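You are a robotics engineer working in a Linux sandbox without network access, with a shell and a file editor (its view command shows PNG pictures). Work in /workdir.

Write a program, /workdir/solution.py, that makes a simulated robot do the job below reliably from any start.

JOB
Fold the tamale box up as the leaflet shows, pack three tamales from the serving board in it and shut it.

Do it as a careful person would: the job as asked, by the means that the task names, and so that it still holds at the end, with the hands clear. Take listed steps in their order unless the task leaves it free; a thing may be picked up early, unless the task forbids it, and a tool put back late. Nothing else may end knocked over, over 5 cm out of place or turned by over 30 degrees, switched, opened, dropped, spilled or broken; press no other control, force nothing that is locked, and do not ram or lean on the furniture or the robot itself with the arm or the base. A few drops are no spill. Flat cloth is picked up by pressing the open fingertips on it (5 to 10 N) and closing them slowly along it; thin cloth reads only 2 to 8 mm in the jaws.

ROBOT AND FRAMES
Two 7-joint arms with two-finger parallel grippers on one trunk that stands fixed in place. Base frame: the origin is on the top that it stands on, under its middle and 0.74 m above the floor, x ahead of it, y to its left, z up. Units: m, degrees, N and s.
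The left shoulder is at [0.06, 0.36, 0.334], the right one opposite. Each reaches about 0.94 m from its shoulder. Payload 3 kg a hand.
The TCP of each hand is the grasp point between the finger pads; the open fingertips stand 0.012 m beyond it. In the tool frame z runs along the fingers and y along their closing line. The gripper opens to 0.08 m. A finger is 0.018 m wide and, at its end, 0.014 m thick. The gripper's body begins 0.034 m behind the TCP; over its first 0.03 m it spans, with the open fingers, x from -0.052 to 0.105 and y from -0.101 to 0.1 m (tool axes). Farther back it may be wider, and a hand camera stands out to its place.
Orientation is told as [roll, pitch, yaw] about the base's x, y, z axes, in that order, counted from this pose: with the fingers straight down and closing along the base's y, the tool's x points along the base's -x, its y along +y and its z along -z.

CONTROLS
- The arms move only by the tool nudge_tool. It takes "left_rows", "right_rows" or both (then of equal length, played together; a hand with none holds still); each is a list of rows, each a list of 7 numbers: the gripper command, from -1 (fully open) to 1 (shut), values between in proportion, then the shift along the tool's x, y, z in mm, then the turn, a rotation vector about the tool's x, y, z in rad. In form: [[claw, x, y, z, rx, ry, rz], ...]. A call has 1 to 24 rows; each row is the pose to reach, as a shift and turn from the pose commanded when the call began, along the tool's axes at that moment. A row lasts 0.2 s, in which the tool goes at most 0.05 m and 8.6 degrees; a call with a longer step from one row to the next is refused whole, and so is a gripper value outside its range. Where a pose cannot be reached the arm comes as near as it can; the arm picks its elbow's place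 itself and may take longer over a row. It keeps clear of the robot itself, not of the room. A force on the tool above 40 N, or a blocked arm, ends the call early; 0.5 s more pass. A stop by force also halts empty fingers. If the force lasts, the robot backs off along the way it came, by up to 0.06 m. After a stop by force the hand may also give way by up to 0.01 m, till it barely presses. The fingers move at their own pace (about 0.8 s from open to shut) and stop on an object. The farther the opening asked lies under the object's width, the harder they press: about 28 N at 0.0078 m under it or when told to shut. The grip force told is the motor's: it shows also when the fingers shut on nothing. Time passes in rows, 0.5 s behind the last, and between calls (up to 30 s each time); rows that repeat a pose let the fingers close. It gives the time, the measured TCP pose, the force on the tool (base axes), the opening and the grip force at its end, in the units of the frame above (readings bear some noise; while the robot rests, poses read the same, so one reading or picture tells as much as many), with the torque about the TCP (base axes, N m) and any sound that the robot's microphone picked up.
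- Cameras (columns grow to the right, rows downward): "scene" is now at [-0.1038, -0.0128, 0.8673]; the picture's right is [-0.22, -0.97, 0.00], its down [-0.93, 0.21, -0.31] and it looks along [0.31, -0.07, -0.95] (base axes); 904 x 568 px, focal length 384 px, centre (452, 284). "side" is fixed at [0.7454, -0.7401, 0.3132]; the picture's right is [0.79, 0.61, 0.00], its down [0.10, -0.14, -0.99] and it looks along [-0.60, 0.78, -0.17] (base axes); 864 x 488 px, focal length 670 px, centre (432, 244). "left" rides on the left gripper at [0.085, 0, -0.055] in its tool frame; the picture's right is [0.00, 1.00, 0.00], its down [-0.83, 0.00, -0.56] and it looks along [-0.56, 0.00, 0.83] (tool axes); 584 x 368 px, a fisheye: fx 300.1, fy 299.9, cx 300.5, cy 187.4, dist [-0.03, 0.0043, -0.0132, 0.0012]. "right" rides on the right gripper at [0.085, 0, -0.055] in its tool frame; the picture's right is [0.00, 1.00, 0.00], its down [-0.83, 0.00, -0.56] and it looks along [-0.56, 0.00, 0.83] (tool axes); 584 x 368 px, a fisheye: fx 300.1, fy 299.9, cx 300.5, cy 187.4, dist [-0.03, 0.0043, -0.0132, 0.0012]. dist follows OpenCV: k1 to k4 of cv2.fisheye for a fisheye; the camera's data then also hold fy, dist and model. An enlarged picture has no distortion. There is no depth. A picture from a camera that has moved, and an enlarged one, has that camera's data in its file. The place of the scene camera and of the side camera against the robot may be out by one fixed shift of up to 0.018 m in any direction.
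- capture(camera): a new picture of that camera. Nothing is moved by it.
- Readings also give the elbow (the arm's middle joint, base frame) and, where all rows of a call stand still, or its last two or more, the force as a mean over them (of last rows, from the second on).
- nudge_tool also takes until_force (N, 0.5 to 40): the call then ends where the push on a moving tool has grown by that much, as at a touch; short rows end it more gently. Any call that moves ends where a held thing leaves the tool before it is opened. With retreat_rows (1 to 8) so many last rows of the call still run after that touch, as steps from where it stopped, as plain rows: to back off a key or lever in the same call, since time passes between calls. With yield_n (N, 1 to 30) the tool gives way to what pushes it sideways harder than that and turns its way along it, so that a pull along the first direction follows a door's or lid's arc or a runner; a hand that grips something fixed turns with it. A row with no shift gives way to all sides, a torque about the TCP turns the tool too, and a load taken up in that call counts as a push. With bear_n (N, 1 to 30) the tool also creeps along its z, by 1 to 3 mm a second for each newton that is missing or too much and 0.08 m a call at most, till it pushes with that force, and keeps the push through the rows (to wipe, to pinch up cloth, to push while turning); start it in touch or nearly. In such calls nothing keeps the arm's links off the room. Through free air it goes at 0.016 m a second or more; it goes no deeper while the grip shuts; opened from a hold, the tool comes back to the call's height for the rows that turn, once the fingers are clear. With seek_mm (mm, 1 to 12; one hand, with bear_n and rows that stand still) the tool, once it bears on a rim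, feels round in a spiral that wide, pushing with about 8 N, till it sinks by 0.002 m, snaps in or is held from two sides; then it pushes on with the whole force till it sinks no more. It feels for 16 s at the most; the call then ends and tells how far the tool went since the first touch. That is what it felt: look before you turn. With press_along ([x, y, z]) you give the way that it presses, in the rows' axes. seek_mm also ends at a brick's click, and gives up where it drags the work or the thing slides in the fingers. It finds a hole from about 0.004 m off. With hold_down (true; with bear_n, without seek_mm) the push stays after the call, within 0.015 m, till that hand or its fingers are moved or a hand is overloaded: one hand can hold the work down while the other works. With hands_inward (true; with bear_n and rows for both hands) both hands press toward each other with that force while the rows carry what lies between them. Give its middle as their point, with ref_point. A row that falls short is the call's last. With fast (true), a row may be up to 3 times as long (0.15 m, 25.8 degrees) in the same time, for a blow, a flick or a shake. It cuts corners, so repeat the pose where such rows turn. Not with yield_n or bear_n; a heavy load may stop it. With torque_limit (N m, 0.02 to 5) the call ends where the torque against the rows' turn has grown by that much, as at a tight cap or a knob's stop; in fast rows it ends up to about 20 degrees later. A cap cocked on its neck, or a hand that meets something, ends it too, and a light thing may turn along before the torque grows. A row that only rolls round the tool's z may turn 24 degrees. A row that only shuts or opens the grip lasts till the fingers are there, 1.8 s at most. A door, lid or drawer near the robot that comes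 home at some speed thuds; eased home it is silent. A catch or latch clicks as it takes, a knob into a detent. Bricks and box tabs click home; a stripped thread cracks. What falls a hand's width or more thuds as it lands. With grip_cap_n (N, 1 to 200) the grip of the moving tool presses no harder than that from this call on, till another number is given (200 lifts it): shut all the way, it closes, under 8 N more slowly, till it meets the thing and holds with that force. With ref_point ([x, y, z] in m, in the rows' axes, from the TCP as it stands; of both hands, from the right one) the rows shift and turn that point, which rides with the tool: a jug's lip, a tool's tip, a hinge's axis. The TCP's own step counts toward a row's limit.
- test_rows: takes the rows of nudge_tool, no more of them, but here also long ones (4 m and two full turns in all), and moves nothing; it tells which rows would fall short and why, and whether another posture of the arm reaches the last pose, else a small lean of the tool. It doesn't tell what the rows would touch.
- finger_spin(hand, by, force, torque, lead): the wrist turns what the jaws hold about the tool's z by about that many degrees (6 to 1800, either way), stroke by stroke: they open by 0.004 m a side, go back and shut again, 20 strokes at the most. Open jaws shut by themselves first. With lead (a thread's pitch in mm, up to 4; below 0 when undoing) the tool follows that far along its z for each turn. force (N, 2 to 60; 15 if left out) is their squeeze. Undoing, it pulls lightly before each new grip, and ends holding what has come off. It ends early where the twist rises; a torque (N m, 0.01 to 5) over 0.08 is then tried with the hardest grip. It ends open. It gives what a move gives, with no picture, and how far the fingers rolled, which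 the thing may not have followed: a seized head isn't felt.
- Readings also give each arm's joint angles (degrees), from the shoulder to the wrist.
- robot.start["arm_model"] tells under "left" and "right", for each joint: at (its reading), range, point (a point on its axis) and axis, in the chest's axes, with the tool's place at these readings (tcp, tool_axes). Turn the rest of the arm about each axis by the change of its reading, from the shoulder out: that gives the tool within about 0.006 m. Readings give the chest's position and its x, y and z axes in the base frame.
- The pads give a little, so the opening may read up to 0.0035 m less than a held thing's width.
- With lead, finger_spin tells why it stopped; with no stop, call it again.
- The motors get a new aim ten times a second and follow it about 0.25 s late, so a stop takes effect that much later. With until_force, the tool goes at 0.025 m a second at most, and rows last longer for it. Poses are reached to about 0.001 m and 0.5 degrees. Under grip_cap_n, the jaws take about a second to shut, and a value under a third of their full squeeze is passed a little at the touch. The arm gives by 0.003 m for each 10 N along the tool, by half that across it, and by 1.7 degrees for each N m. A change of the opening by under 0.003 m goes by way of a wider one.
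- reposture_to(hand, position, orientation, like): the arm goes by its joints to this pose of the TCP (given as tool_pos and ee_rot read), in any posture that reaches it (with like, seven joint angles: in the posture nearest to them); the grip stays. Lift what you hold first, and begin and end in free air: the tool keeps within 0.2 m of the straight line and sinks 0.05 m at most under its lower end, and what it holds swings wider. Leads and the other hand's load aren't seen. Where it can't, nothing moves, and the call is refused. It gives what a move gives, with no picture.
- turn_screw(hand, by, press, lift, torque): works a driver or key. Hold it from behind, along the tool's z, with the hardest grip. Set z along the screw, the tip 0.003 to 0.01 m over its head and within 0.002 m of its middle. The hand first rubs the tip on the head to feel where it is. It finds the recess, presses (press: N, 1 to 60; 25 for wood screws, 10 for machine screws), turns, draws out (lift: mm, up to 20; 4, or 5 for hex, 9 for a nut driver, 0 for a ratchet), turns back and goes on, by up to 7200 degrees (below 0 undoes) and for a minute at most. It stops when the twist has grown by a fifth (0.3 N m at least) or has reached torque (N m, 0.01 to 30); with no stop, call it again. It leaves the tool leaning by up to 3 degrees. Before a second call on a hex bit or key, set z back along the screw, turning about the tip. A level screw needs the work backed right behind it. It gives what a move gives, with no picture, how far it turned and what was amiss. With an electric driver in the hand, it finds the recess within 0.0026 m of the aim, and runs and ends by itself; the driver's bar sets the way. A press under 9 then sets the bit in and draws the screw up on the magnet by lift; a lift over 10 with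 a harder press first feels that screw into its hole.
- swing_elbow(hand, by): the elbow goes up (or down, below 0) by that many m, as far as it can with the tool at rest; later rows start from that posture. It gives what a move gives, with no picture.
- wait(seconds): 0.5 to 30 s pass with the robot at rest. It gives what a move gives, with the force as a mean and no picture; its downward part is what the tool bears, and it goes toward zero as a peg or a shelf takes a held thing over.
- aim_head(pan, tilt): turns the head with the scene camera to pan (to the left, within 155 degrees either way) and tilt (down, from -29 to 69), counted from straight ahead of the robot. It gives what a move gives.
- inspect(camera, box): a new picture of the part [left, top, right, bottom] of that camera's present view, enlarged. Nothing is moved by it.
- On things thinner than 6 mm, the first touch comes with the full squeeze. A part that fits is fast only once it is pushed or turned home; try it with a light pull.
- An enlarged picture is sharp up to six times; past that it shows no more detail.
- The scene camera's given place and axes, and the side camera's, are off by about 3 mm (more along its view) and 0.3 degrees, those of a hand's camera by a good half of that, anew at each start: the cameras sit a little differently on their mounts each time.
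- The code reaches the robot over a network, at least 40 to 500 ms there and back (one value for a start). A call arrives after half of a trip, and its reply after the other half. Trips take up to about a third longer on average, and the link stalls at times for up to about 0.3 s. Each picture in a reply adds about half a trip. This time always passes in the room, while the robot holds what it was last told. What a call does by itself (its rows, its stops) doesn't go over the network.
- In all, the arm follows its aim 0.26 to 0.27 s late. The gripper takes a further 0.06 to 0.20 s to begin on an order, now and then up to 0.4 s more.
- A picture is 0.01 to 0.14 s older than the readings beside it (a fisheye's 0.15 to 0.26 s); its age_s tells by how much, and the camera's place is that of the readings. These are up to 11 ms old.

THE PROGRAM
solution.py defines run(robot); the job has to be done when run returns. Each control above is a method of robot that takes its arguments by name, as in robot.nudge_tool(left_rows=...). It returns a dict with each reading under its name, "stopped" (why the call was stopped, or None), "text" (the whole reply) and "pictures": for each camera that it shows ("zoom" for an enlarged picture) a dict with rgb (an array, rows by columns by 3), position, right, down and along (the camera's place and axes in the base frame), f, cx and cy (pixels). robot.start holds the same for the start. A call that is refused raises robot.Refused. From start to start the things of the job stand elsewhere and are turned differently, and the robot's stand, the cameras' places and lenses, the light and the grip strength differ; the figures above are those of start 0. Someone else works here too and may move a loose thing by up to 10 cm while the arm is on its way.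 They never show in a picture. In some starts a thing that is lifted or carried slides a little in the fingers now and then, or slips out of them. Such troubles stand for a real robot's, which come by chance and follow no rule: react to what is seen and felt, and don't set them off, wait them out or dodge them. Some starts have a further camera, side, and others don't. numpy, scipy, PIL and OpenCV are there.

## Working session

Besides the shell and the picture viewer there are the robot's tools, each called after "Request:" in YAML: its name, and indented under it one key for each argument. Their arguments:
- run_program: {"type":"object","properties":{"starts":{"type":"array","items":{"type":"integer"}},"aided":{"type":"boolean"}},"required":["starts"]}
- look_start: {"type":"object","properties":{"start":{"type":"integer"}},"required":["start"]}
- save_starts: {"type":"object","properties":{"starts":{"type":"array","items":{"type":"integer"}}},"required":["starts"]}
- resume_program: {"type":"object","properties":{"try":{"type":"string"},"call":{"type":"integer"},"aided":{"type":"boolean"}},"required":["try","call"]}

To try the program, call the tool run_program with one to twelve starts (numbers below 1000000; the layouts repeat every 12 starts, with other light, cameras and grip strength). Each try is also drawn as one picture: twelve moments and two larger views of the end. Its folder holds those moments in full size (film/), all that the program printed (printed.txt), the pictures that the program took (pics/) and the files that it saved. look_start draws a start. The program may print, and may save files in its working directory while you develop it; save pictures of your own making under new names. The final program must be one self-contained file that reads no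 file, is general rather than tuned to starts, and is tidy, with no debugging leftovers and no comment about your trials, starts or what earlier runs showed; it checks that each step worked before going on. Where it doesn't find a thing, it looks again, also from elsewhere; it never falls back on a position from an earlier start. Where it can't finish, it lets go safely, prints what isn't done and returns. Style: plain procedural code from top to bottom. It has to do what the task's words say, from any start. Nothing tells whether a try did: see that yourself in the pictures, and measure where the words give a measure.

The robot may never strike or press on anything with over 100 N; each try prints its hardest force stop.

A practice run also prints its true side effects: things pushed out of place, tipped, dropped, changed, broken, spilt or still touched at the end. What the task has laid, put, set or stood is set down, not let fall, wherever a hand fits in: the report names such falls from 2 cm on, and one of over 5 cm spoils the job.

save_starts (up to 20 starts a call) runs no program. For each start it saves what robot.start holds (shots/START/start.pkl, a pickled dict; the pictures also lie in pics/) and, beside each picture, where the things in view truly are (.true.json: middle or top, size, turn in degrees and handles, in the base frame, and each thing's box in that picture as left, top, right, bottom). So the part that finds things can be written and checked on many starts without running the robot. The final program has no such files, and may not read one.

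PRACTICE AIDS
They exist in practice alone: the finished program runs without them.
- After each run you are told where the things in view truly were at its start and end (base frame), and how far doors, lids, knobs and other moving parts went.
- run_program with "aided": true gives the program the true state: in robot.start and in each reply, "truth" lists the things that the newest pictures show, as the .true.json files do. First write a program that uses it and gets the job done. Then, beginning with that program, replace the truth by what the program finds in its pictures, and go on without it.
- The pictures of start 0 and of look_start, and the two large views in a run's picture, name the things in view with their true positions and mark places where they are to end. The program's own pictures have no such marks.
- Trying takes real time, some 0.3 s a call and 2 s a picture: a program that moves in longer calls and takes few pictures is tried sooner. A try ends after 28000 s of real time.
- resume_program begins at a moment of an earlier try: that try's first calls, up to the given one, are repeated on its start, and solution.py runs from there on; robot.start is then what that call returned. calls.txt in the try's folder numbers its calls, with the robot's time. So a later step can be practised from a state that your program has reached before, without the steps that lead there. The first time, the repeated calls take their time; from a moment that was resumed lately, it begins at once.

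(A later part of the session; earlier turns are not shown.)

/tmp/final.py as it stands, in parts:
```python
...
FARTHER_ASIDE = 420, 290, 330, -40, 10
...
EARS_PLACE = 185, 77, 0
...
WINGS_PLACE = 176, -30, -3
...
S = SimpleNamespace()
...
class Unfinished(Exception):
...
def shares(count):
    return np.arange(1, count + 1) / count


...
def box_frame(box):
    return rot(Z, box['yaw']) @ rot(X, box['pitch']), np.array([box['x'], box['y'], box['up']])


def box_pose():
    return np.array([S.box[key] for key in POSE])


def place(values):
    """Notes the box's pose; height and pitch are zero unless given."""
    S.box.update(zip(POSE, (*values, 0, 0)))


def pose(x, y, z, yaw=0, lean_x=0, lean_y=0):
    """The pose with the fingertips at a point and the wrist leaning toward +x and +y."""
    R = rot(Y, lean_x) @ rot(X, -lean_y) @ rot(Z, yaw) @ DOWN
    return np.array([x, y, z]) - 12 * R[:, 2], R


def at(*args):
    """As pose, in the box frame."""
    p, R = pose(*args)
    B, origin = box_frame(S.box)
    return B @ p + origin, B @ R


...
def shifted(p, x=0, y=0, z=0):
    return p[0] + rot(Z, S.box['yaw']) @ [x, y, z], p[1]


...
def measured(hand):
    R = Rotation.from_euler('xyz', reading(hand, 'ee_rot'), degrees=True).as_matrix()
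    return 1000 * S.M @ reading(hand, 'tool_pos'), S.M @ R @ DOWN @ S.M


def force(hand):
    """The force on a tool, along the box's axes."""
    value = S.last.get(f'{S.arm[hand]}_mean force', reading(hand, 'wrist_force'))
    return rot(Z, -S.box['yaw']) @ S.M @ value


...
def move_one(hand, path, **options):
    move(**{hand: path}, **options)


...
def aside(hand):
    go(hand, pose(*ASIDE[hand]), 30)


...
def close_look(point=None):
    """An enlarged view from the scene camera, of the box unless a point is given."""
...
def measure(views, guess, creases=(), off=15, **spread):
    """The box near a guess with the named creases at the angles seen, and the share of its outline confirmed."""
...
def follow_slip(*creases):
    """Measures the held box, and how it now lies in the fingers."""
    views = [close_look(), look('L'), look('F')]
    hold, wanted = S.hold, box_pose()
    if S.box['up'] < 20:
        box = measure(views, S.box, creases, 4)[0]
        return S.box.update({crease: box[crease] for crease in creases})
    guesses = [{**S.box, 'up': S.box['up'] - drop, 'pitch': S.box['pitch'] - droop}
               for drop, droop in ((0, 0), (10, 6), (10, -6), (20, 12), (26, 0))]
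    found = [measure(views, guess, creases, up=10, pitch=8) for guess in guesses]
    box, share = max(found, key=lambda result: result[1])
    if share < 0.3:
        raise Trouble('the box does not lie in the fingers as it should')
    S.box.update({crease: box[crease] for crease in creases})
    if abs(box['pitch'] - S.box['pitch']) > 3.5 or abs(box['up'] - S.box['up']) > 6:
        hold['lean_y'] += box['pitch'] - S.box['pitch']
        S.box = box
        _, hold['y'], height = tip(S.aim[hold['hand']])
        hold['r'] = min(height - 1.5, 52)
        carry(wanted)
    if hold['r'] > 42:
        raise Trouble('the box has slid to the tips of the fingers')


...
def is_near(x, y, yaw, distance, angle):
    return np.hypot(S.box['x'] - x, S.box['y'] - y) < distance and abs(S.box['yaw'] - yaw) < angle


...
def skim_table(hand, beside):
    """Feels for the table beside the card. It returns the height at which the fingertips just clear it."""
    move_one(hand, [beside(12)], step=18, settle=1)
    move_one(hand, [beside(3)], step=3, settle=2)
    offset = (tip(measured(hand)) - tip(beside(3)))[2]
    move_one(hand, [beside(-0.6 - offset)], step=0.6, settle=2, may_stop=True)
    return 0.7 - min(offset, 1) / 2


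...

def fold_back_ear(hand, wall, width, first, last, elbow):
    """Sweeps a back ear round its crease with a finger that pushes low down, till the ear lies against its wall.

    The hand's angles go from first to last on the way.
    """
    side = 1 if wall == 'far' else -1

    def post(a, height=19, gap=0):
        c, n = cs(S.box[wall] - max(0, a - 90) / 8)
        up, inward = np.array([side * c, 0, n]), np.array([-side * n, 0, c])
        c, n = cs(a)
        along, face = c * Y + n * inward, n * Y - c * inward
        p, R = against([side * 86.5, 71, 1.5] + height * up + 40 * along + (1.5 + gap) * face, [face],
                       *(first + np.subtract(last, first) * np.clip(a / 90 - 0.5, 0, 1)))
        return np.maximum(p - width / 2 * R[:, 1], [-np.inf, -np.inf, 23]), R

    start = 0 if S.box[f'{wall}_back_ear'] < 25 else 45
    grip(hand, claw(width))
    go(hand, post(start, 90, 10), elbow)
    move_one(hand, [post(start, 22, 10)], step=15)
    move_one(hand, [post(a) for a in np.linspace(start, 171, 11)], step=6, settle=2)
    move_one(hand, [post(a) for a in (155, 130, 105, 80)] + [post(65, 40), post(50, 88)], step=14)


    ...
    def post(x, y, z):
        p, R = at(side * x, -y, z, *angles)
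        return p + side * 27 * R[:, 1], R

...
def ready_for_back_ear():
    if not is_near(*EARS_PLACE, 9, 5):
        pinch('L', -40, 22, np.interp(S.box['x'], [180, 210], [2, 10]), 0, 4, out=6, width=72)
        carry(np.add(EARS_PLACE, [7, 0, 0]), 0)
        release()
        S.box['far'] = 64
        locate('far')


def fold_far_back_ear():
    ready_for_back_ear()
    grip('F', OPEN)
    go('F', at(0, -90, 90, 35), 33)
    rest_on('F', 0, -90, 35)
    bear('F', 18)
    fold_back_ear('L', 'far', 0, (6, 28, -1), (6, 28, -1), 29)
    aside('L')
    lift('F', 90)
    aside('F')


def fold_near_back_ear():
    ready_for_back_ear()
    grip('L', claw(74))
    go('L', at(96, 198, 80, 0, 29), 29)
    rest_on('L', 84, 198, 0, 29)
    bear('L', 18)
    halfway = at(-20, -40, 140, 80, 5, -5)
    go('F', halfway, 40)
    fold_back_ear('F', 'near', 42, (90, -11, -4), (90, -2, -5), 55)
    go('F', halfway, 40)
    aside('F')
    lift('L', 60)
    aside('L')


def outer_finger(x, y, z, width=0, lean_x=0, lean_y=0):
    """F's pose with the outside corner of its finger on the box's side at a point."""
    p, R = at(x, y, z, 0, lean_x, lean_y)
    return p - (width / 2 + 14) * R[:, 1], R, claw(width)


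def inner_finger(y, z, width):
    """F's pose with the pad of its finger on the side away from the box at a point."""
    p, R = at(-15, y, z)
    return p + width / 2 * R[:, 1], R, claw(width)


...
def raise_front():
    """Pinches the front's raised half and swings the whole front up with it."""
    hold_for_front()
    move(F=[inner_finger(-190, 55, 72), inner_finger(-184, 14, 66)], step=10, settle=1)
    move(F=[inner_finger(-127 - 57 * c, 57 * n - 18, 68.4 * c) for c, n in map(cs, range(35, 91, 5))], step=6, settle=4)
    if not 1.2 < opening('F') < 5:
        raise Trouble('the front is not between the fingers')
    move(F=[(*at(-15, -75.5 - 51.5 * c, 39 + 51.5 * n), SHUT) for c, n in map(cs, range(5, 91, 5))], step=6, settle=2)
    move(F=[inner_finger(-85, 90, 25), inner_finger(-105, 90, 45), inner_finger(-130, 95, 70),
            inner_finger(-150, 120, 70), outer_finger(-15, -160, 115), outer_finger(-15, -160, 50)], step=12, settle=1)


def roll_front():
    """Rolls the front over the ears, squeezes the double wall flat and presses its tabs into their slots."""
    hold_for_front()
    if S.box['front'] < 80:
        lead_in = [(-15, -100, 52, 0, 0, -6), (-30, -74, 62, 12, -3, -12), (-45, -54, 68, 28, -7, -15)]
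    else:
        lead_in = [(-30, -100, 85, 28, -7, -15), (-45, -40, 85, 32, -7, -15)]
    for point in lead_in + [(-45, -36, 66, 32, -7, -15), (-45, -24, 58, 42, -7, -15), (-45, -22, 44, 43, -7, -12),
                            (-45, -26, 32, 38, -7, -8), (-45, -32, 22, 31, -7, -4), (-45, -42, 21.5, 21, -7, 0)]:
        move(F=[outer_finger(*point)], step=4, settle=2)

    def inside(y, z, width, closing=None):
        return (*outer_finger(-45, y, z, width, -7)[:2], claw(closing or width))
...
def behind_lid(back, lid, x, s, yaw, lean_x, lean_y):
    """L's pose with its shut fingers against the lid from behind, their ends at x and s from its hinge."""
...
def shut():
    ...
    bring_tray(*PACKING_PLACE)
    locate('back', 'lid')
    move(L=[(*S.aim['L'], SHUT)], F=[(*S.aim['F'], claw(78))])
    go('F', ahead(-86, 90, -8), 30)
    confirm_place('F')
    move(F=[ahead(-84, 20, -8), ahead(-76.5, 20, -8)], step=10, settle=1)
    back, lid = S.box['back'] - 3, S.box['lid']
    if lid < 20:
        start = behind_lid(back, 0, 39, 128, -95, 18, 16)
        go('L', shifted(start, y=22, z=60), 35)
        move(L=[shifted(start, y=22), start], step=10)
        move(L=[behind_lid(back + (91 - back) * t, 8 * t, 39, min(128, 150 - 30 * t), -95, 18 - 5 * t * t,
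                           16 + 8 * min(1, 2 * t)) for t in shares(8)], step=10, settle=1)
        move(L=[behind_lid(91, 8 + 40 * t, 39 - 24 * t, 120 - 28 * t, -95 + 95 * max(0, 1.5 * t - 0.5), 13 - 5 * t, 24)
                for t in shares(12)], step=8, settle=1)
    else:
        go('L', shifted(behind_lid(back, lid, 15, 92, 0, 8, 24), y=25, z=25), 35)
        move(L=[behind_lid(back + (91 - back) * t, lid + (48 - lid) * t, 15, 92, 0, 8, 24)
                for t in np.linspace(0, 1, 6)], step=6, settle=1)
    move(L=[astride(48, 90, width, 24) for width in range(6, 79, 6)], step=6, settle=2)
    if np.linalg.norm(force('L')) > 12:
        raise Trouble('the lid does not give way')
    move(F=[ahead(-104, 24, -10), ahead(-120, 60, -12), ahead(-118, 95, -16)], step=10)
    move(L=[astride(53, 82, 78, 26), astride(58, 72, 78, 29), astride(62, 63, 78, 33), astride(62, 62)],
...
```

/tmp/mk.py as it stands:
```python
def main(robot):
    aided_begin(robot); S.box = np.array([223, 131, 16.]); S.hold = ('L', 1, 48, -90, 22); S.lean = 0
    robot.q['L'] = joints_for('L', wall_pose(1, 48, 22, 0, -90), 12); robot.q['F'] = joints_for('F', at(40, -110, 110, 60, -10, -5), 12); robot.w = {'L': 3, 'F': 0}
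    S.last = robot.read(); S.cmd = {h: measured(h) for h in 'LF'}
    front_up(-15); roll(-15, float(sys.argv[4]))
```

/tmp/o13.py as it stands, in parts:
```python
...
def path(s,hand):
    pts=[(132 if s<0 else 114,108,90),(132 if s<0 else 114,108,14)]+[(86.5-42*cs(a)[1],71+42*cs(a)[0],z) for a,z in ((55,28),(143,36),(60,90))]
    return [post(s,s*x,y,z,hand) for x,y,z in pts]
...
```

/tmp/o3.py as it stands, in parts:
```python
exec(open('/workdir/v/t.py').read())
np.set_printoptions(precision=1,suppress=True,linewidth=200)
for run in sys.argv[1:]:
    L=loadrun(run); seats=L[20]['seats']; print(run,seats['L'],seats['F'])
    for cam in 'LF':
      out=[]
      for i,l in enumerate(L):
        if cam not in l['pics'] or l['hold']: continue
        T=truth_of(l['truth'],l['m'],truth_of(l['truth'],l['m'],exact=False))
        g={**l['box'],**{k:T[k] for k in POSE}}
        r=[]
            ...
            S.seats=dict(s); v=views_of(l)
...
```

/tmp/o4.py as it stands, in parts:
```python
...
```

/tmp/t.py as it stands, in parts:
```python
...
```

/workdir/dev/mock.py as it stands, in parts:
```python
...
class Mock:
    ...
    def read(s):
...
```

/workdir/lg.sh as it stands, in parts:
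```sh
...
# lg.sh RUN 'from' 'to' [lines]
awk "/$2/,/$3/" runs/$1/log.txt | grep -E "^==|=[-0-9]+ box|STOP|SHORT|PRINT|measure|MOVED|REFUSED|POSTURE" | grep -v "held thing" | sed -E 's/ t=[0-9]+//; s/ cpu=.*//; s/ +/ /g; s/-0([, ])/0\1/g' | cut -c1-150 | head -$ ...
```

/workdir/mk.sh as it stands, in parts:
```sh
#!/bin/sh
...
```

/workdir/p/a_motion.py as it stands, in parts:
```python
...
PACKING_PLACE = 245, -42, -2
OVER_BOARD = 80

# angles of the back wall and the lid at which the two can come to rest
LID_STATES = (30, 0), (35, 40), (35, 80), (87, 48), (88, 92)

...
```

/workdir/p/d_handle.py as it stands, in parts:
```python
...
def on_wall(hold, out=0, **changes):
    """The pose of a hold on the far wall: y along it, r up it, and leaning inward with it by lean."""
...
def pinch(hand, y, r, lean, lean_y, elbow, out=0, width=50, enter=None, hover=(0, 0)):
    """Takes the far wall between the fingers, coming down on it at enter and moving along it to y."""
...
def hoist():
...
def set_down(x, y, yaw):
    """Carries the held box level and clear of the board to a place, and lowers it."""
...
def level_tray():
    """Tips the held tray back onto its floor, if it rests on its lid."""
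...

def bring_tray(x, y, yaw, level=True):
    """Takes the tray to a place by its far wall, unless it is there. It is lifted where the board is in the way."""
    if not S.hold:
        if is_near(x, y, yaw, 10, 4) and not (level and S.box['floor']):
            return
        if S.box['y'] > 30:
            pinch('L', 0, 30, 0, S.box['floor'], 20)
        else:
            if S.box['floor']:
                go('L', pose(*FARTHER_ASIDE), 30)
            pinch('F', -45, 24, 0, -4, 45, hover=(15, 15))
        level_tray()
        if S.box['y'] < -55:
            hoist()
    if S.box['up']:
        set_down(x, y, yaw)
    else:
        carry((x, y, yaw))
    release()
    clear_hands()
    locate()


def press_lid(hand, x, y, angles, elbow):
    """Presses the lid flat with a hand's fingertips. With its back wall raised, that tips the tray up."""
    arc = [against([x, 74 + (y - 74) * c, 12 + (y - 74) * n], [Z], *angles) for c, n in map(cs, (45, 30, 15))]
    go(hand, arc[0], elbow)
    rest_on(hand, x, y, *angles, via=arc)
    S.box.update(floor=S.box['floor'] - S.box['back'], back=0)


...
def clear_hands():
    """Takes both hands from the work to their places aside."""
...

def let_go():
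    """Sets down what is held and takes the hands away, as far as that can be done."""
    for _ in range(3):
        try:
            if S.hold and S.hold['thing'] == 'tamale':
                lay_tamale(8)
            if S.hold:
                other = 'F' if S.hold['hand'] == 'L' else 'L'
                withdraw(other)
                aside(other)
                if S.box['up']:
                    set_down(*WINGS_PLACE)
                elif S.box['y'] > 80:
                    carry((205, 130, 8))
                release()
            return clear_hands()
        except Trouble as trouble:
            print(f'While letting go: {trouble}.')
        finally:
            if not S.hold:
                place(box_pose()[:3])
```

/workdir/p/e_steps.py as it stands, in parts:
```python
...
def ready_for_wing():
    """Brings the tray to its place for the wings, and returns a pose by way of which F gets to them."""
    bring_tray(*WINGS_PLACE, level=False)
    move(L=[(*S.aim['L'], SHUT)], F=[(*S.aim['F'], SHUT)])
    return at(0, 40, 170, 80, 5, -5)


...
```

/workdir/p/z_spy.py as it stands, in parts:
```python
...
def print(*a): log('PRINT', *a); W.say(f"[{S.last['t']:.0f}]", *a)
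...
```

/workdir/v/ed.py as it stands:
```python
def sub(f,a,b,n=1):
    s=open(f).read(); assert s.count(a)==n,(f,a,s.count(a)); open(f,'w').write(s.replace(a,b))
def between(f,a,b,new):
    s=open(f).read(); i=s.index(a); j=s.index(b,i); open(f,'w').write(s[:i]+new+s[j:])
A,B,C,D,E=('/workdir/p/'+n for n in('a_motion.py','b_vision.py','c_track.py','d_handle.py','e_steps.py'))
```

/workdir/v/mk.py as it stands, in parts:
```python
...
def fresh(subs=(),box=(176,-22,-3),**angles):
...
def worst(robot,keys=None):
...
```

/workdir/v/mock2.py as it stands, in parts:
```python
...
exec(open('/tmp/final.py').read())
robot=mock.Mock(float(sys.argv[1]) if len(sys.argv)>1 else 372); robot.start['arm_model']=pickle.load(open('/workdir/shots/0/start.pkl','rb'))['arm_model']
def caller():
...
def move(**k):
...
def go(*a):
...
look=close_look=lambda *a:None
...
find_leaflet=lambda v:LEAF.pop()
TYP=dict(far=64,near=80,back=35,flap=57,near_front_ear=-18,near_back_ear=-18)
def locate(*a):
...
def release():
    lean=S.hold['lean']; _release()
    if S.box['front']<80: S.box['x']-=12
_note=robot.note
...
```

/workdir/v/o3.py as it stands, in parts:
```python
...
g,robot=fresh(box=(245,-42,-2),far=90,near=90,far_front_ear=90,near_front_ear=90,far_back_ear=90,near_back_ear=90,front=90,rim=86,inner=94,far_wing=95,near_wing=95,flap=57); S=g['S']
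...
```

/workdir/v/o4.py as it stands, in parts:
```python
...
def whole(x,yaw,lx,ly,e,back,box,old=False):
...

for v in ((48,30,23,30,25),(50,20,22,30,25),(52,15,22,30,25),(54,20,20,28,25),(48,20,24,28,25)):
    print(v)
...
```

```bash
cd /workdir && export OMP_NUM_THREADS=1 && python3 - <<'E'
s=open('/workdir/v/o4.py').read()
s=s[:s.index("for v in ((48,30,23")]+'''
for v in ((48,30,23,30,33),(50,25,22,31,33),(52,22,22,32,33)):
    print(v)
    for back,box in ((22,(245,-42,-2)),(22,(252,-42,-4)),(22,(238,-36,1)),(22,(254,-42,-6)),(22,(236,-42,2)),(36,(245,-42,-2))):
        g['place'](box); lx=v[2]+(254-g['at'](0,259,0)[0][0])/3.2
        print('   ',back,box,round(lx),whole(v[0],v[1],lx,*v[3:],back,box))
'''
open('/workdir/v/o4.py','w').write(s)
E
cd v && python3 o4.py
```

```text
(48, 30, 23, 30, 33)
    22 (245, -42, -2) 23 Llim=5@0 Lself=73@0 Lleaf=8@1 arms=29@25 card=7@2 q=[ 21  17  36 155  15   9  40]
    22 (252, -42, -4) 18 Llim=5@0 Lself=75@0 Lleaf=3@1 arms=29@25 card=3@2 q=[ 19  17  36 154  12  10  39]
    22 (238, -36, 1) 29 Llim=4@0 Lself=67@4 Lleaf=15@2 arms=29@25 card=11@2 q=[ 20  16  38 157  18   7  41]
    22 (254, -42, -6) 15 Llim=6@0 Lself=78@0 Lleaf=-2@1 arms=29@25 card=-0@2 q=[ 18  18  37 153  10  11  38]
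    22 (236, -42, 2) 31 Llim=3@0 Lself=65@0 Lleaf=17@2 arms=29@25 card=12@2 q=[ 22  16  37 156  19   7  42]
    36 (245, -42, -2) 23 Llim=5@0 Lself=73@1 Lleaf=28@1 arms=29@25 card=12@2 q=[ 22  16  35 154  18   9  38]
(50, 25, 22, 31, 33)
    22 (245, -42, -2) 22 Llim=4@0 Lself=70@0 Lleaf=14@1 arms=29@25 card=6@2 q=[ 22  16  36 155  17   9  38]
    22 (252, -42, -4) 17 Llim=5@0 Lself=74@0 Lleaf=5@1 arms=29@25 card=1@2 q=[ 21  17  35 153  14  11  37]
    22 (238, -36, 1) 28 Llim=4@0 Lself=65@0 Lleaf=20@2 arms=29@25 card=11@2 q=[ 21  16  38 157  19   7  40]
    22 (254, -42, -6) 14 Llim=6@0 Lself=77@0 Lleaf=-4@1 arms=29@25 card=-2@2 q=[ 20  17  35 153  13  11  36]
    22 (236, -42, 2) 30 Llim=3@0 Lself=62@0 Lleaf=22@2 arms=29@25 card=12@2 q=[ 23  16  37 156  20   7  41]
    36 (245, -42, -2) 22 Llim=4@0 Lself=71@1 Lleaf=33@1 arms=29@25 card=12@2 q=[ 23  16  35 154  18   9  37]
(52, 22, 22, 32, 33)
    22 (245, -42, -2) 22 Llim=5@0 Lself=72@0 Lleaf=14@1 arms=29@25 card=7@2 q=[ 22  16  35 154  17   9  38]
    22 (252, -42, -4) 17 Llim=5@0 Lself=75@0 Lleaf=2@1 arms=29@25 card=2@2 q=[ 22  17  35 153  15  11  36]
    22 (238, -36, 1) 28 Llim=4@0 Lself=66@4 Lleaf=22@2 arms=29@25 card=12@2 q=[ 21  16  38 157  20   7  40]
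    22 (254, -42, -6) 14 Llim=6@0 Lself=79@4 Lleaf=-6@1 arms=29@25 card=-2@2 q=[ 21  17  35 153  14  11  35]
    22 (236, -42, 2) 30 Llim=3@0 Lself=63@0 Lleaf=24@2 arms=29@25 card=14@2 q=[ 23  16  36 156  20   7  41]
    36 (245, -42, -2) 22 Llim=4@0 Lself=73@1 Lleaf=33@1 arms=29@25 card=12@2 q=[ 23  16  35 154  18   9  37]
```

```bash
cd /workdir && export OMP_NUM_THREADS=1 && grep -h -A1 "ready_for_back_ear" runs/099_*/log.txt runs/100_*/log.txt | grep -E "release:|ready" | sed -E 's/.*\| //' | paste - - ; python3 - <<'E'
exec(open('v/ed.py').read())
sub(E,'''        start = behind_lid(back, 0, 39, 128, -95, 18, 16)
        go('L', shifted(start, y=22, z=60), 35)
        move(L=[shifted(start, y=22), start], step=10)
        move(L=[behind_lid(back + (91 - back) * t, 8 * t, 39, min(128, 150 - 30 * t), -95, 18 - 5 * t * t,
                           16 + 8 * min(1, 2 * t)) for t in shares(8)], step=10, settle=1)
        move(L=[behind_lid(91, 8 + 40 * t, 39 - 24 * t, 120 - 28 * t, -95 + 95 * max(0, 1.5 * t - 0.5), 13 - 5 * t, 24)
                for t in shares(12)], step=8, settle=1)
''','''        lean = np.interp(at(0, 259, 0)[0][0], [228, 280], [30, 14])
        start = behind_lid(back, 0, 50, 128, 25, lean, 31)
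        go('L', shifted(start, y=22, z=60), 33)
        move(L=[shifted(start, y=22), start], step=10)
        move(L=[behind_lid(back + (91 - back) * t, 8 * t, 50, min(128, 150 - 30 * t), 25, lean + (13 - lean) * t * t,
                           31 - 7 * t) for t in shares(8)], step=10, settle=1)
        move(L=[behind_lid(91, 8 + 40 * t, 50 - 35 * t, 120 - 28 * t, 25 - 25 * t, 13 - 5 * t, 24) for t in shares(12)],
             step=8, settle=1)
''',1)
sub(D,'''    go(hand, post(start, 90, 10), elbow)
    move_one(hand, [post(start, 22, 10)], step=15)
''','''    go(hand, post(start, 90, clearance), elbow)
    move_one(hand, [post(start, 22, clearance)], step=15)
''',1)
sub(D,"def fold_back_ear(hand, wall, width, first, last, elbow):","def fold_back_ear(hand, wall, width, clearance, first, last, elbow):",1)
sub(E,"fold_back_ear('L', 'far', 0, (6, 28, -1), (6, 28, -1), 29)","fold_back_ear('L', 'far', 0, 6, (6, 25, -1), (6, 28, -1), 29)",1)
sub(E,"fold_back_ear('F', 'near', 42, (90","fold_back_ear('F', 'near', 42, 10, (90",1)
sub(E,"np.add(EARS_PLACE, [7, 0, 0])","np.add(EARS_PLACE, [5, 0, 0])",1)
# look from higher after raising the front
sub(E,'''            inner_finger(-150, 120, 70), outer_finger(-15, -160, 115), outer_finger(-15, -160, 50)], step=12, settle=1)
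''','''            inner_finger(-150, 120, 70), outer_finger(-15, -160, 115)], step=12, settle=1)
''',1)
sub(E,"lead_in = [(-15, -100, 52, 0, 0, -6),","lead_in = [(-15, -160, 50), (-15, -100, 52, 0, 0, -6),",1)
sub(C,'''    views = [close_look(), look('L'), look('F')]
    hold, wanted = S.hold, box_pose()
    if S.box['up'] < 20:
        box = measure(views, S.box, creases, 4)[0]
        return S.box.update({crease: box[crease] for crease in creases})
''','''    if S.box['up'] < 20:
        box = measure([close_look(), look('F')], S.box, creases, 4)[0]
        return S.box.update({crease: box[crease] for crease in creases})
    views, hold, wanted = [close_look(), look('L'), look('F')], S.hold, box_pose()
''',1)
sub(D,"    return 0.7 - min(offset, 1) / 2\n","    return (0.7 if force(hand)[2] > 1.5 else 0.2) - min(offset, 1) / 2\n",1)
s=open('v/mock2.py').read()
s=s.replace("S.box['x']-=12","S.box['x']-=12 if S.box['x']>200 else 3").replace("back=35,","back=28,")
open('v/mock2.py','w').write(s)
E
./mk.sh dev; awk 'length>120' /tmp/final.py; python3 v/mock2.py 352 2>&1 | grep -E "leaf|^==|shut" | cut -c1-150
```

```text
F=89 box=191,76,0	F=62 box=184,77,-1
F=89 box=191,75,0	F=52 box=182,76,-1
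F=90 box=191,75,0	F=64 box=186,76,-1
F=89 box=192,74,0	F=58 box=181,75,-2
F=89 box=192,76,0	F=64 box=190,77,0
F=89 box=192,75,0	F=65 box=187,75,-1
F=89 box=192,77,0	F=65 box=189,78,-1
F=89 box=192,76,0	F=65 box=187,77,-1
1642 /tmp/final.py
push_leaflet:796 Flim=5(j7)
push_leaflet:797 Fleaf=-11(hand) Flim=6(j7)
push_leaflet:798 Fleaf=12(hand)
== raise the far wall 76
== crease the far wall 148
== raise the near wall 175
== fold the far back ear in 247
pinch:959 Lleaf=0(hand)
pinch:961 Lleaf=2(hand)
pinch:962 Lleaf=4(hand)
ready_for_back_ear:1201 Lleaf=7(hand)
release:1008 Lleaf=8(hand)
fold_back_ear:1074 go Lleaf=3(hand)
fold_back_ear:1075 Lleaf=2(hand)
fold_back_ear:1076 Lleaf=5(hand)
== fold the near back ear in 310
== fold the front ears in 357
fold_front_ears:1265 Lleaf=6(hand)
fold_front_ears:1268 Lleaf=6(hand)
hold_for_front:1255 Lleaf=1(hand) Llim=6(j4)
bear:53 Lleaf=0(hand)
== crease the front 424
== raise the front 450
== roll the front over 466
roll_front:1339 Lleaf=1(hand)
release:1008 Lleaf=8(hand)
release:1010 Lleaf=9(hand)
== raise the back wall 524
== fold the flap 578
== raise the back wall again 609
== fold the near wing 639
== fold the far wing 737
skim_table:881 Lleaf=1(hand)
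skim_table:882 Lleaf=-3(hand)
skim_table:884 Lleaf=-4(hand)
raise_panel:909 Lleaf=-4(hand)
raise_panel:915 Lleaf=5(hand)
raise_panel:915 Lleaf=6(hand)
raise_panel:915 Lleaf=6(hand)
raise_panel:922 Lleaf=7(hand)
raise_panel:924 Lleaf=9(hand)
raise_panel:934 arms=14(hand/l7) Lleaf=11(hand)
== pack three tamales 813
lay_tamale:1125 Lleaf=5(hand) Lcard=1(move7)
lay_tamale:1129 Lleaf=5(hand) Lcard=1(move7)
== shut the box 950
shut:1558 go Llim=4(j4)
shut:1559 Llim=4(j4)
shut:1560 Llim=5(j4) Lcard=5(move3)
shut:1571 Fself=50(strip/l2)
shut:1581 Fcard=-1(move6)
shut:1582 Fcard=5(move6)
shut:1583 Lcard=5(move0)
The box is folded, packed with three tamales and shut.
```

```bash
cd /workdir && export OMP_NUM_THREADS=1 && python3 - <<'E'
exec(open('v/ed.py').read())
between(D,"def bring_tray(x, y, yaw, level=True):","    if S.box['up']:\n        set_down(x, y, yaw)",'''def move_tray(x, y, yaw):
    """Takes the tray to a place by its far wall. It is lifted where the board is in the way."""
    if not S.hold:
        if S.box['y'] > 30:
            pinch('L', 0, 30, 0, S.box['floor'], 20)
        else:
            if S.box['floor']:
                go('L', pose(*FARTHER_ASIDE), 30)
            pinch('F', -45, 24, 0, -4, 45, hover=(15, 15))
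        level_tray()
        if S.box['y'] < -55:
            hoist()
''')
sub(D,'''    clear_hands()
    locate()


def press_lid''','''    clear_hands()
    locate()


def bring_tray(x, y, yaw):
    """Moves the tray, unless it stands level at that place."""
    if S.hold or S.box['floor'] or not is_near(x, y, yaw, 10, 4):
        move_tray(x, y, yaw)


def press_lid''',1)
sub(E,"    bring_tray(*WINGS_PLACE, level=False)\n","    if not is_near(*WINGS_PLACE, 10, 4) or at(131, 210, 0)[0][0] > FAR_WING_LIMIT:\n        move_tray(*WINGS_PLACE)\n",1)
sub(A,"OVER_BOARD = 80\n","OVER_BOARD = 80\n# beyond this x a hand at the far wing would push on the leaflet\nFAR_WING_LIMIT = 324\n",1)
E
cat v/ed.py; sed -n '/^def move_tray/,/^def press_lid/p' p/d_handle.py; ./mk.sh dev; cat > v/o5.py <<'E'
import sys; sys.path.insert(0,'/workdir/v')
from mk import *
tray=dict(far=90,near=90,far_front_ear=90,near_front_ear=90,far_back_ear=90,near_back_ear=90,front=90,rim=86,inner=94,near_wing=95,flap=57,floor=-28)
for a,b,e in (((0,3,-5),(0,28,-5),14),((0,0,-5),(0,28,-5),14),((0,0,-3),(0,28,-5),14),((0,0,0),(0,28,-5),14),((0,-2,-3),(0,28,-5),14)):
  for box in ((176,-30,-3),(170,-28,-2)):
    g,robot=fresh([("[X, Z], 0, 3, -5), 14)",f"[X, Z], *{a}), {e})"),("(0, 3, -5), (0, 28, -5)",f"{a},{b}")],box=box,**tray); robot.foot=352
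    g['fold_far_wing'](); print(a,box,worst(robot))
E
python3 v/o5.py
```

```text
def sub(f,a,b,n=1):
    s=open(f).read(); assert s.count(a)==n,(f,a,s.count(a)); open(f,'w').write(s.replace(a,b))
def between(f,a,b,new):
    s=open(f).read(); i=s.index(a); j=s.index(b,i); open(f,'w').write(s[:i]+new+s[j:])
A,B,C,D,E=('/workdir/p/'+n for n in('a_motion.py','b_vision.py','c_track.py','d_handle.py','e_steps.py'))
def move_tray(x, y, yaw):
    """Takes the tray to a place by its far wall. It is lifted where the board is in the way."""
    if not S.hold:
        if S.box['y'] > 30:
            pinch('L', 0, 30, 0, S.box['floor'], 20)
        else:
            if S.box['floor']:
                go('L', pose(*FARTHER_ASIDE), 30)
            pinch('F', -45, 24, 0, -4, 45, hover=(15, 15))
        level_tray()
        if S.box['y'] < -55:
            hoist()
    if S.box['up']:
        set_down(x, y, yaw)
    else:
        carry((x, y, yaw))
    release()
    clear_hands()
    locate()


def bring_tray(x, y, yaw):
    """Moves the tray, unless it stands level at that place."""
    if S.hold or S.box['floor'] or not is_near(x, y, yaw, 10, 4):
        move_tray(x, y, yaw)


def press_lid(hand, x, y, angles, elbow):
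1649 /tmp/final.py
(0, 3, -5) (176, -30, -3) arms=9(hand/hand) Lself=60(strip/l2) Lleaf=2(hand) Llim=11(j4) Flim=12(j4)
(0, 3, -5) (170, -28, -2) arms=9(hand/hand) Lself=52(strip/l2) Lleaf=11(hand) Llim=9(j4) Flim=12(j4)
(0, 0, -5) (176, -30, -3) arms=9(hand/hand) Lself=53(strip/l2) Lleaf=6(hand) Llim=10(j4) Flim=12(j4)
(0, 0, -5) (170, -28, -2) arms=9(hand/hand) Lself=46(strip/l2) Lleaf=14(hand) Llim=8(j4) Flim=12(j4)
(0, 0, -3) (176, -30, -3) arms=9(hand/hand) Lself=52(strip/l2) Lleaf=6(hand) Llim=9(j4) Flim=12(j4)
(0, 0, -3) (170, -28, -2) arms=9(hand/hand) Lself=45(strip/l2) Lleaf=14(hand) Llim=7(j4) Flim=12(j4)
(0, 0, 0) (176, -30, -3) arms=9(hand/hand) Lself=49(strip/l2) Lleaf=5(hand) Llim=8(j4) Flim=12(j4)
(0, 0, 0) (170, -28, -2) arms=9(hand/hand) Lself=42(strip/l2) Lleaf=14(hand) Llim=6(j4) Flim=12(j4)
(0, -2, -3) (176, -30, -3) arms=9(hand/hand) Lself=45(strip/l2) Lleaf=9(hand) Llim=9(j4) Flim=12(j4)
(0, -2, -3) (170, -28, -2) arms=9(hand/hand) Lself=38(strip/l2) Lleaf=17(hand) Llim=7(j4) Flim=12(j4)
```

```bash
cd /workdir && sed -i 's/FAR_WING_LIMIT = 324/FAR_WING_LIMIT = 326/' p/a_motion.py && for s in 134 137; do echo "## $s"; awk '/== pack three/,/== shut/' runs/100_start$s/log.txt | grep -E -B7 -A3 "Trying" | sed -E 's/ t=[0-9]+//; s/ cpu=.*//; s/ +/ /g; s/-0([, ])/0\1/g' | cut -c1-200;  awk '/== pack three/,/== shut/' runs/100_start$s/log.txt | grep -E "tamales #|fit " | cut -c1-200; done
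```

```text
## 134
pack:1497 go F | box=246,-42,-2
 tamales #87 96,-196,0 176,-196,-6 16,-194,9 | true 178,-195,-5,22 14,-195,5,22 96,-195,0,22
take_tamale:1465 L=85,234,270 f=0,0,0 w=57.6 | box=246,-42,-2
take_tamale:1466 go L | box=246,-42,-2
 fit [177.8 -196.6 24.1 -5.0 -4.4] 0.128
take_tamale:1471 L=-65,-155,41 f=0,0,-1 w=57.6 | TAM 148,-200,22 box=246,-42,-2
take_tamale:1473 L=-64,-155,33 f=0,0,0 w=57.6 | box=246,-42,-2
PRINT Trying to pack three tamales: a finger met something beside the tamale.
withdraw:1103 L=-64,-155,33 f=0,0,0 w=69.2 | box=246,-42,-2
withdraw:1104 L=-65,-149,92 f=0,0,0 w=69.2 | box=246,-42,-2
withdraw:1107 L=-65,-149,117 f=1,0,0 w=69.2 | box=246,-42,-2
   tamales #87 96,-196,0 176,-196,-6 16,-194,9 | true 178,-195,-5,22 14,-195,5,22 96,-195,0,22
   fit [177.8 -196.6 24.1 -5.0 -4.4] 0.128
   tamales #90 94,-196,-3 146,-200,-3 14,-194,6 | true 147,-200,-2,22 14,-195,5,22 96,-195,0,22
   fit [148.3 -202.3 21.9 -0.6 1.6] 0.128
   tamales #95 94,-196,-3 16,-194,9 278,-38,-3 | true 283,-38,-1,13 14,-195,5,22 95,-195,-1,22
   fit [94.6 -197.0 21.6 -0.9 -2.9] 0.13
   tamales #100 204,-36,-3 16,-194,9 276,-38,-3 | true 282,-38,-1,13 208,-36,-1,13 14,-195,5,22
   fit [15.0 -195.4 20.7 3.5 -9.2] 0.106
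   tamales #107 242,-40,-3 188,-36,-3 292,-40,-3 | true 298,-39,-1,13 191,-36,0,13 246,-40,-1,13
## 137
spread_tamales:1454 L=0,4,10 f=0,0,0 w=41.1 | box=244,-42,-2
spread_tamales:1455 L=0,3,130 f=1,0,-1 w=35.8 | box=244,-42,-2
take_tamale:1465 L=0,3,130 f=0,0,1 w=58.2 | box=244,-42,-2
take_tamale:1466 go L | box=244,-42,-2
 fit [64.1 -193.5 26.8 5.4 -0.5] 0.13
take_tamale:1471 L=-175,-157,42 f=0,0,0 w=58.2 | TAM 92,-185,22 box=244,-42,-2
take_tamale:1473 L=-175,-157,34 f=1,0,2 w=58.3 | box=244,-42,-2
PRINT Trying to pack three tamales: a finger met something beside the tamale.
withdraw:1103 L=-176,-157,34 f=0,0,1 w=70.2 | box=244,-42,-2
withdraw:1104 L=-174,-150,93 f=0,0,0 w=70.2 | box=244,-42,-2
withdraw:1107 L=-174,-150,117 f=0,-1,-1 w=70.2 | box=244,-42,-2
   tamales #92 64,-194,3 146,-194,-3 228,-194,-6 | true 146,-195,0,22 64,-195,5,22 228,-195,-5,22
   fit [228.4 -191.3 22.1 -4.6 -3.4] 0.128
   tamales #97 64,-194,3 146,-194,-3 276,-42,-3 | true 282,-43,-2,13 64,-195,5,22 146,-195,0,22
   fit [146.8 -194.8 23.8 0.6 -0.9] 0.13
   tamales #102 64,-194,3 204,-36,-3 276,-42,-3 | true 282,-43,-2,13 207,-38,-2,13 64,-195,5,22
   fit [64.1 -193.5 26.8 5.4 -0.5] 0.13
   tamales #107 94,-184,-3 188,-36,-3 292,-42,-3 | true 297,-43,-2,13 192,-37,-1,13 93,-185,-3,22
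   fit [93.5 -183.7 24.7 -3.6 -1.9] 0.13
   tamales #114 186,-36,-3 242,-40,-3 296,-42,-3 | true 301,-43,-2,13 188,-37,-1,13 246,-40,-2,13
```

```bash
cd /workdir && awk '/== raise the back wall t/,/== fold the flap/' runs/100_start137/log.txt | sed -E 's/ t=[0-9]+//; s/ cpu=.*//; s/ +/ /g; s/-0([, ])/0\1/g' | cut -c1-150 | grep -v "measure" | head -50; grep -B3 -A3 REFUSED runs/100_start137/log.txt | cut -c1-150
```

```text
== raise the back wall.8
pinch:957 F=137,-215,189 f=0,0,0 w=50.4 | box=190,-20,2
pinch:958 go F | box=190,-20,2
pinch:960 F=87,-45,26 f=1,0,-1 w=50.4 | box=190,-20,2
pinch:962 F=87,-45,26 f=0,0,0 w=24.3 | box=190,-20,2
pinch:963 F=87,-45,26 f=0,0,0 w=2.6 | box=191,-20,2
hoist:995 F=87,-45,26 f=0,0,0 w=2.1 | box=211,-23,2 up=58 tilt=3
follow_slip:708 F=88,-44,46 f=0,0,0 w=2.1 | box=212,-20,2 up=80 tilt=2
PRINT Trying to raise the back wall: the box has slid to the tips of the fingers.
let_go:1142 go L | box=212,-20,2 up=80 tilt=2
set_down:1001 F=88,-44,46 f=0,0,-1 w=2.1 | box=212,-20,2 up=79 tilt=2
set_down:1002 F=86,-44,46 f=0,0,-1 w=2.1 | box=210,-30,-3 up=80 tilt=1
set_down:1003 F=86,-44,45 f=0,0,0 w=2.1 | box=175,-30,-3 tilt=1
release:1009 F=96,-44,46 f=0,0,0 w=60.3 | box=175,-30,-3
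 SHORT left row 4 (row 4: the arm would meet the robot's body; short by 0.005 m and 0.0 degrees)
release:1011 F=95,-46,81 f=-1,-1,0 w=60.3 | box=175,-30,-3
release:1012 go F | box=175,-30,-3
pinch:957 F=169,-192,189 f=0,0,0 w=50.1 | box=175,-30,-3
pinch:958 go F | box=175,-30,-3
pinch:960 F=86,-45,25 f=-1,0,0 w=50.1 | box=175,-30,-3
pinch:962 F=86,-45,25 f=0,0,0 w=23.9 | box=175,-30,-3
pinch:963 F=86,-45,25 f=0,0,0 w=2.6 | box=175,-30,-3
bring_tray:1043 F=87,-45,25 f=0,0,0 w=2.6 | box=190,-20,2
release:1009 F=97,-45,25 f=0,0,0 w=59.8 | box=190,-21,2
release:1011 F=97,-44,86 f=0,0,0 w=59.8 | box=190,-21,2
release:1012 go F | box=190,-21,2
pinch:957 F=136,-215,190 f=0,0,0 w=49.5 | box=190,-21,2
pinch:958 go F | box=190,-21,2
pinch:960 F=87,-45,25 f=1,1,0 w=49.5 | box=190,-21,2
pinch:962 F=87,-45,25 f=0,0,0 w=23.9 | box=190,-21,2
pinch:963 F=87,-45,25 f=0,0,0 w=2.6 | box=191,-21,2
hoist:995 F=87,-45,25 f=0,0,-1 w=2.6 | back=-3 box=211,-21,2 up=77 tilt=1
hold_tray_up:1368 F=87,-44,25 f=0,0,-1 w=2.6 | box=290,-139,20 up=77 tilt=1
hold_tray_up:1369 F=87,-45,26 f=0,0,-1 w=2.6 | box=351,-285,20 up=78 tilt=1
raise_back:1376 F=87,-45,26 f=0,0,0 w=2.6 | box=341,-310,19 up=108 tilt=42
raise_back:1377 L=167,458,-195 f=0,0,0 w=75.5 | box=341,-310,19 up=108 tilt=42
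raise_back:1378 go L | lid=-2 box=340,-310,19 up=108 tilt=42
follow_slip:708 F=86,-43,23 f=0,0,0 w=2.6 | box=339,-308,19 up=111 tilt=46
raise_back:1380 L=-54,269,12 f=0,0,0 w=75.5 | box=339,-308,19 up=111 tilt=46
raise_back:1381 L=-61,36,212 f=0,0,0 w=75.6 F=85,-44,24 f=0,-1,-1 w=2.6 | back=82 lid=10 box=348,-283,20 up=80 tilt=4
raise_back:1383 L=-60,212,143 f=1,0,0 w=75.5 | back=32 box=349,-282,20 up=79 tilt=4
raise_back:1384 L=-46,287,151 f=0,0,0 w=75.5 | box=349,-282,20 up=79 tilt=4
raise_back:1385 go L | box=349,-282,20 up=79 tilt=4
follow_slip:708 F=86,-45,28 f=0,0,-1 w=2.6 | box=350,-285,20 up=81 tilt=2
== fold the flap.8
rest_on:867 t=742 L=60,216,14 f=0,0,-0 w=0.0 | back=28 box=176,-22,-3 up=34 tilt=27
rest_on:868 t=743 L=61,216,6 f=-1,2,6 w=0.0 |  box=176,-22,-3 up=34 tilt=28
fold_near_wing:1415 t=746 go F  |  box=176,-22,-3 up=34 tilt=28
   REFUSED reposture_to it found no way there; nothing moved
fold_near_wing:1416 t=750 F=-144,214,60 f=0,-0,-0 w=0.0 |  box=176,-22,-3 up=34 tilt=28
fold_near_wing:1416 t=750 go F  |  box=176,-22,-3 up=34 tilt=28
skim_table:882 t=752 F=-145,216,13 f=-0,-0,0 w=0.0 |  box=176,-22,-3 up=34 tilt=28
```

```bash
cd /workdir && export OMP_NUM_THREADS=1 && sed -i "s/mock.Mock(float(sys.argv\[1\]) if len(sys.argv)>1 else 372)/mock.Mock(float(sys.argv[1]) if len(sys.argv)>1 and sys.argv[1].isdigit() else 372)/" v/mock2.py; grep -B14 -A16 "does not lie" runs/098_start122/log.txt | sed -E 's/ t=[0-9]+//; s/ cpu=.*//; s/ +/ /g; s/-0([, ])/0\1/g' | cut -c1-170 | head -60
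```

```text
 measure #109 SLF share=0.14 err [-44.4 99.8 -0.3 -6.4 -4.2] F=115(89) back=56(11) flap=62(62)
 measure #109 SLF share=0.13 err [-50.1 98.7 0.3 -6.6 -4.5] F=115(89) back=70(11) flap=37(62)
let_go:1131 go L | box=262,-125,5 up=80 tilt=1
 SHORT left row 1 (row 1: the arm would meet the robot's body; short by 0.009 m and 1.0 degrees)
set_down:1001 F=149,-126,32 f=0,0,0 w=2.9 | box=262,-125,5 up=80 tilt=1
PRINT While letting go: a pose is out of reach.
let_go:1131 go L | box=262,-125,5 up=80 tilt=1
 SHORT left row 1 (row 1: the arm would meet the robot's body; short by 0.008 m and 1.0 degrees)
set_down:1001 F=149,-126,32 f=-1,-1,0 w=2.9 | box=262,-125,5 up=80 tilt=1
PRINT While letting go: a pose is out of reach.
let_go:1131 go L | box=262,-125,5 up=80 tilt=1
 SHORT left row 1 (row 1: the arm would meet the robot's body; short by 0.011 m and 1.0 degrees)
set_down:1001 F=149,-126,32 f=0,0,0 w=2.9 | box=262,-125,5 up=80 tilt=1
PRINT While letting go: a pose is out of reach.
PRINT Stopped: the box does not lie in the fingers as it should. Not done: fold the flap, fold the near wing, fold the far wing, pack three tamales, shut the box.
END F=89 N=89 Ffe=90 Nfe=90 Fbe=88 Nbe=89 front=90 rim=88 inner=92 back=11 flap=62 TAM 179,-207,22 TAM 16,-199,22 TAM 98,-203,22 box=262,-125,5 up=80 tilt=1
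```

```bash
cd /workdir && export OMP_NUM_THREADS=1 && python3 - <<'E'
exec(open('v/ed.py').read())
sub(D,'''def let_go():
''','''def follow_hand():
    """Notes where the held box is by where the hand is, for a move may have ended half way."""
    (p, R), (q, Q) = measured(S.hold['hand']), on_wall(S.hold)
    B, origin = box_frame(S.box)
    x, y, up = p + R @ Q.T @ (origin - q)
    yaw, pitch, _ = Rotation.from_matrix(R @ Q.T @ B).as_euler('ZXY', degrees=True)
    place((x, y, yaw, up, pitch) if up > 10 else (x, y, yaw))


def let_go():
''',1)
sub(D,'''                aside(other)
                if S.box['up']:''','''                aside(other)
                follow_hand()
                if S.box['up']:''',1)
E
./mk.sh dev; python3 v/mock2.py letgo 2>&1 | grep -v wander | awk '/let_go$/{p=1} /^==/{p=0; print} p' | cut -c1-150 | head -70
```

```text
1659 /tmp/final.py
== raise the far wall 76
  let_go
== crease the far wall 148
  let_go
== raise the near wall 175
  let_go
== fold the far back ear in 247
  let_go
== fold the near back ear in 310
  let_go
== fold the front ears in 357
  let_go
== crease the front 441
  let_go
== raise the front 508
  let_go
== roll the front over 565
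  let_go
== raise the back wall 644
  let_go
set_down:1003 Fself=45(strip/l2)
set_down:1004 Fself=49(strip/l2)
release:1012 Fself=39(strip/l2)
release:1013 go Fself=39(strip/l2)
== fold the flap 724
  let_go
set_down:1003 Fself=45(strip/l2)
set_down:1004 Fself=49(strip/l2)
release:1012 Fself=39(strip/l2)
release:1013 go Fself=39(strip/l2)
== raise the back wall again 831
  let_go
set_down:1003 Fself=45(strip/l2)
set_down:1004 Fself=49(strip/l2)
release:1012 Fself=39(strip/l2)
release:1013 go Fself=39(strip/l2)
== fold the near wing 935
  let_go
== fold the far wing 1011
  let_go
== pack three tamales 1087
  let_go
== shut the box 1228
  let_go
The box is folded, packed with three tamales and shut.
```

```bash
cd /workdir && sed -i 's/                    set_down(\*WINGS_PLACE)/                    set_down(*LIFTING_PLACE)/' p/d_handle.py && ./mk.sh dev
```

```text
1659 /tmp/final.py
```

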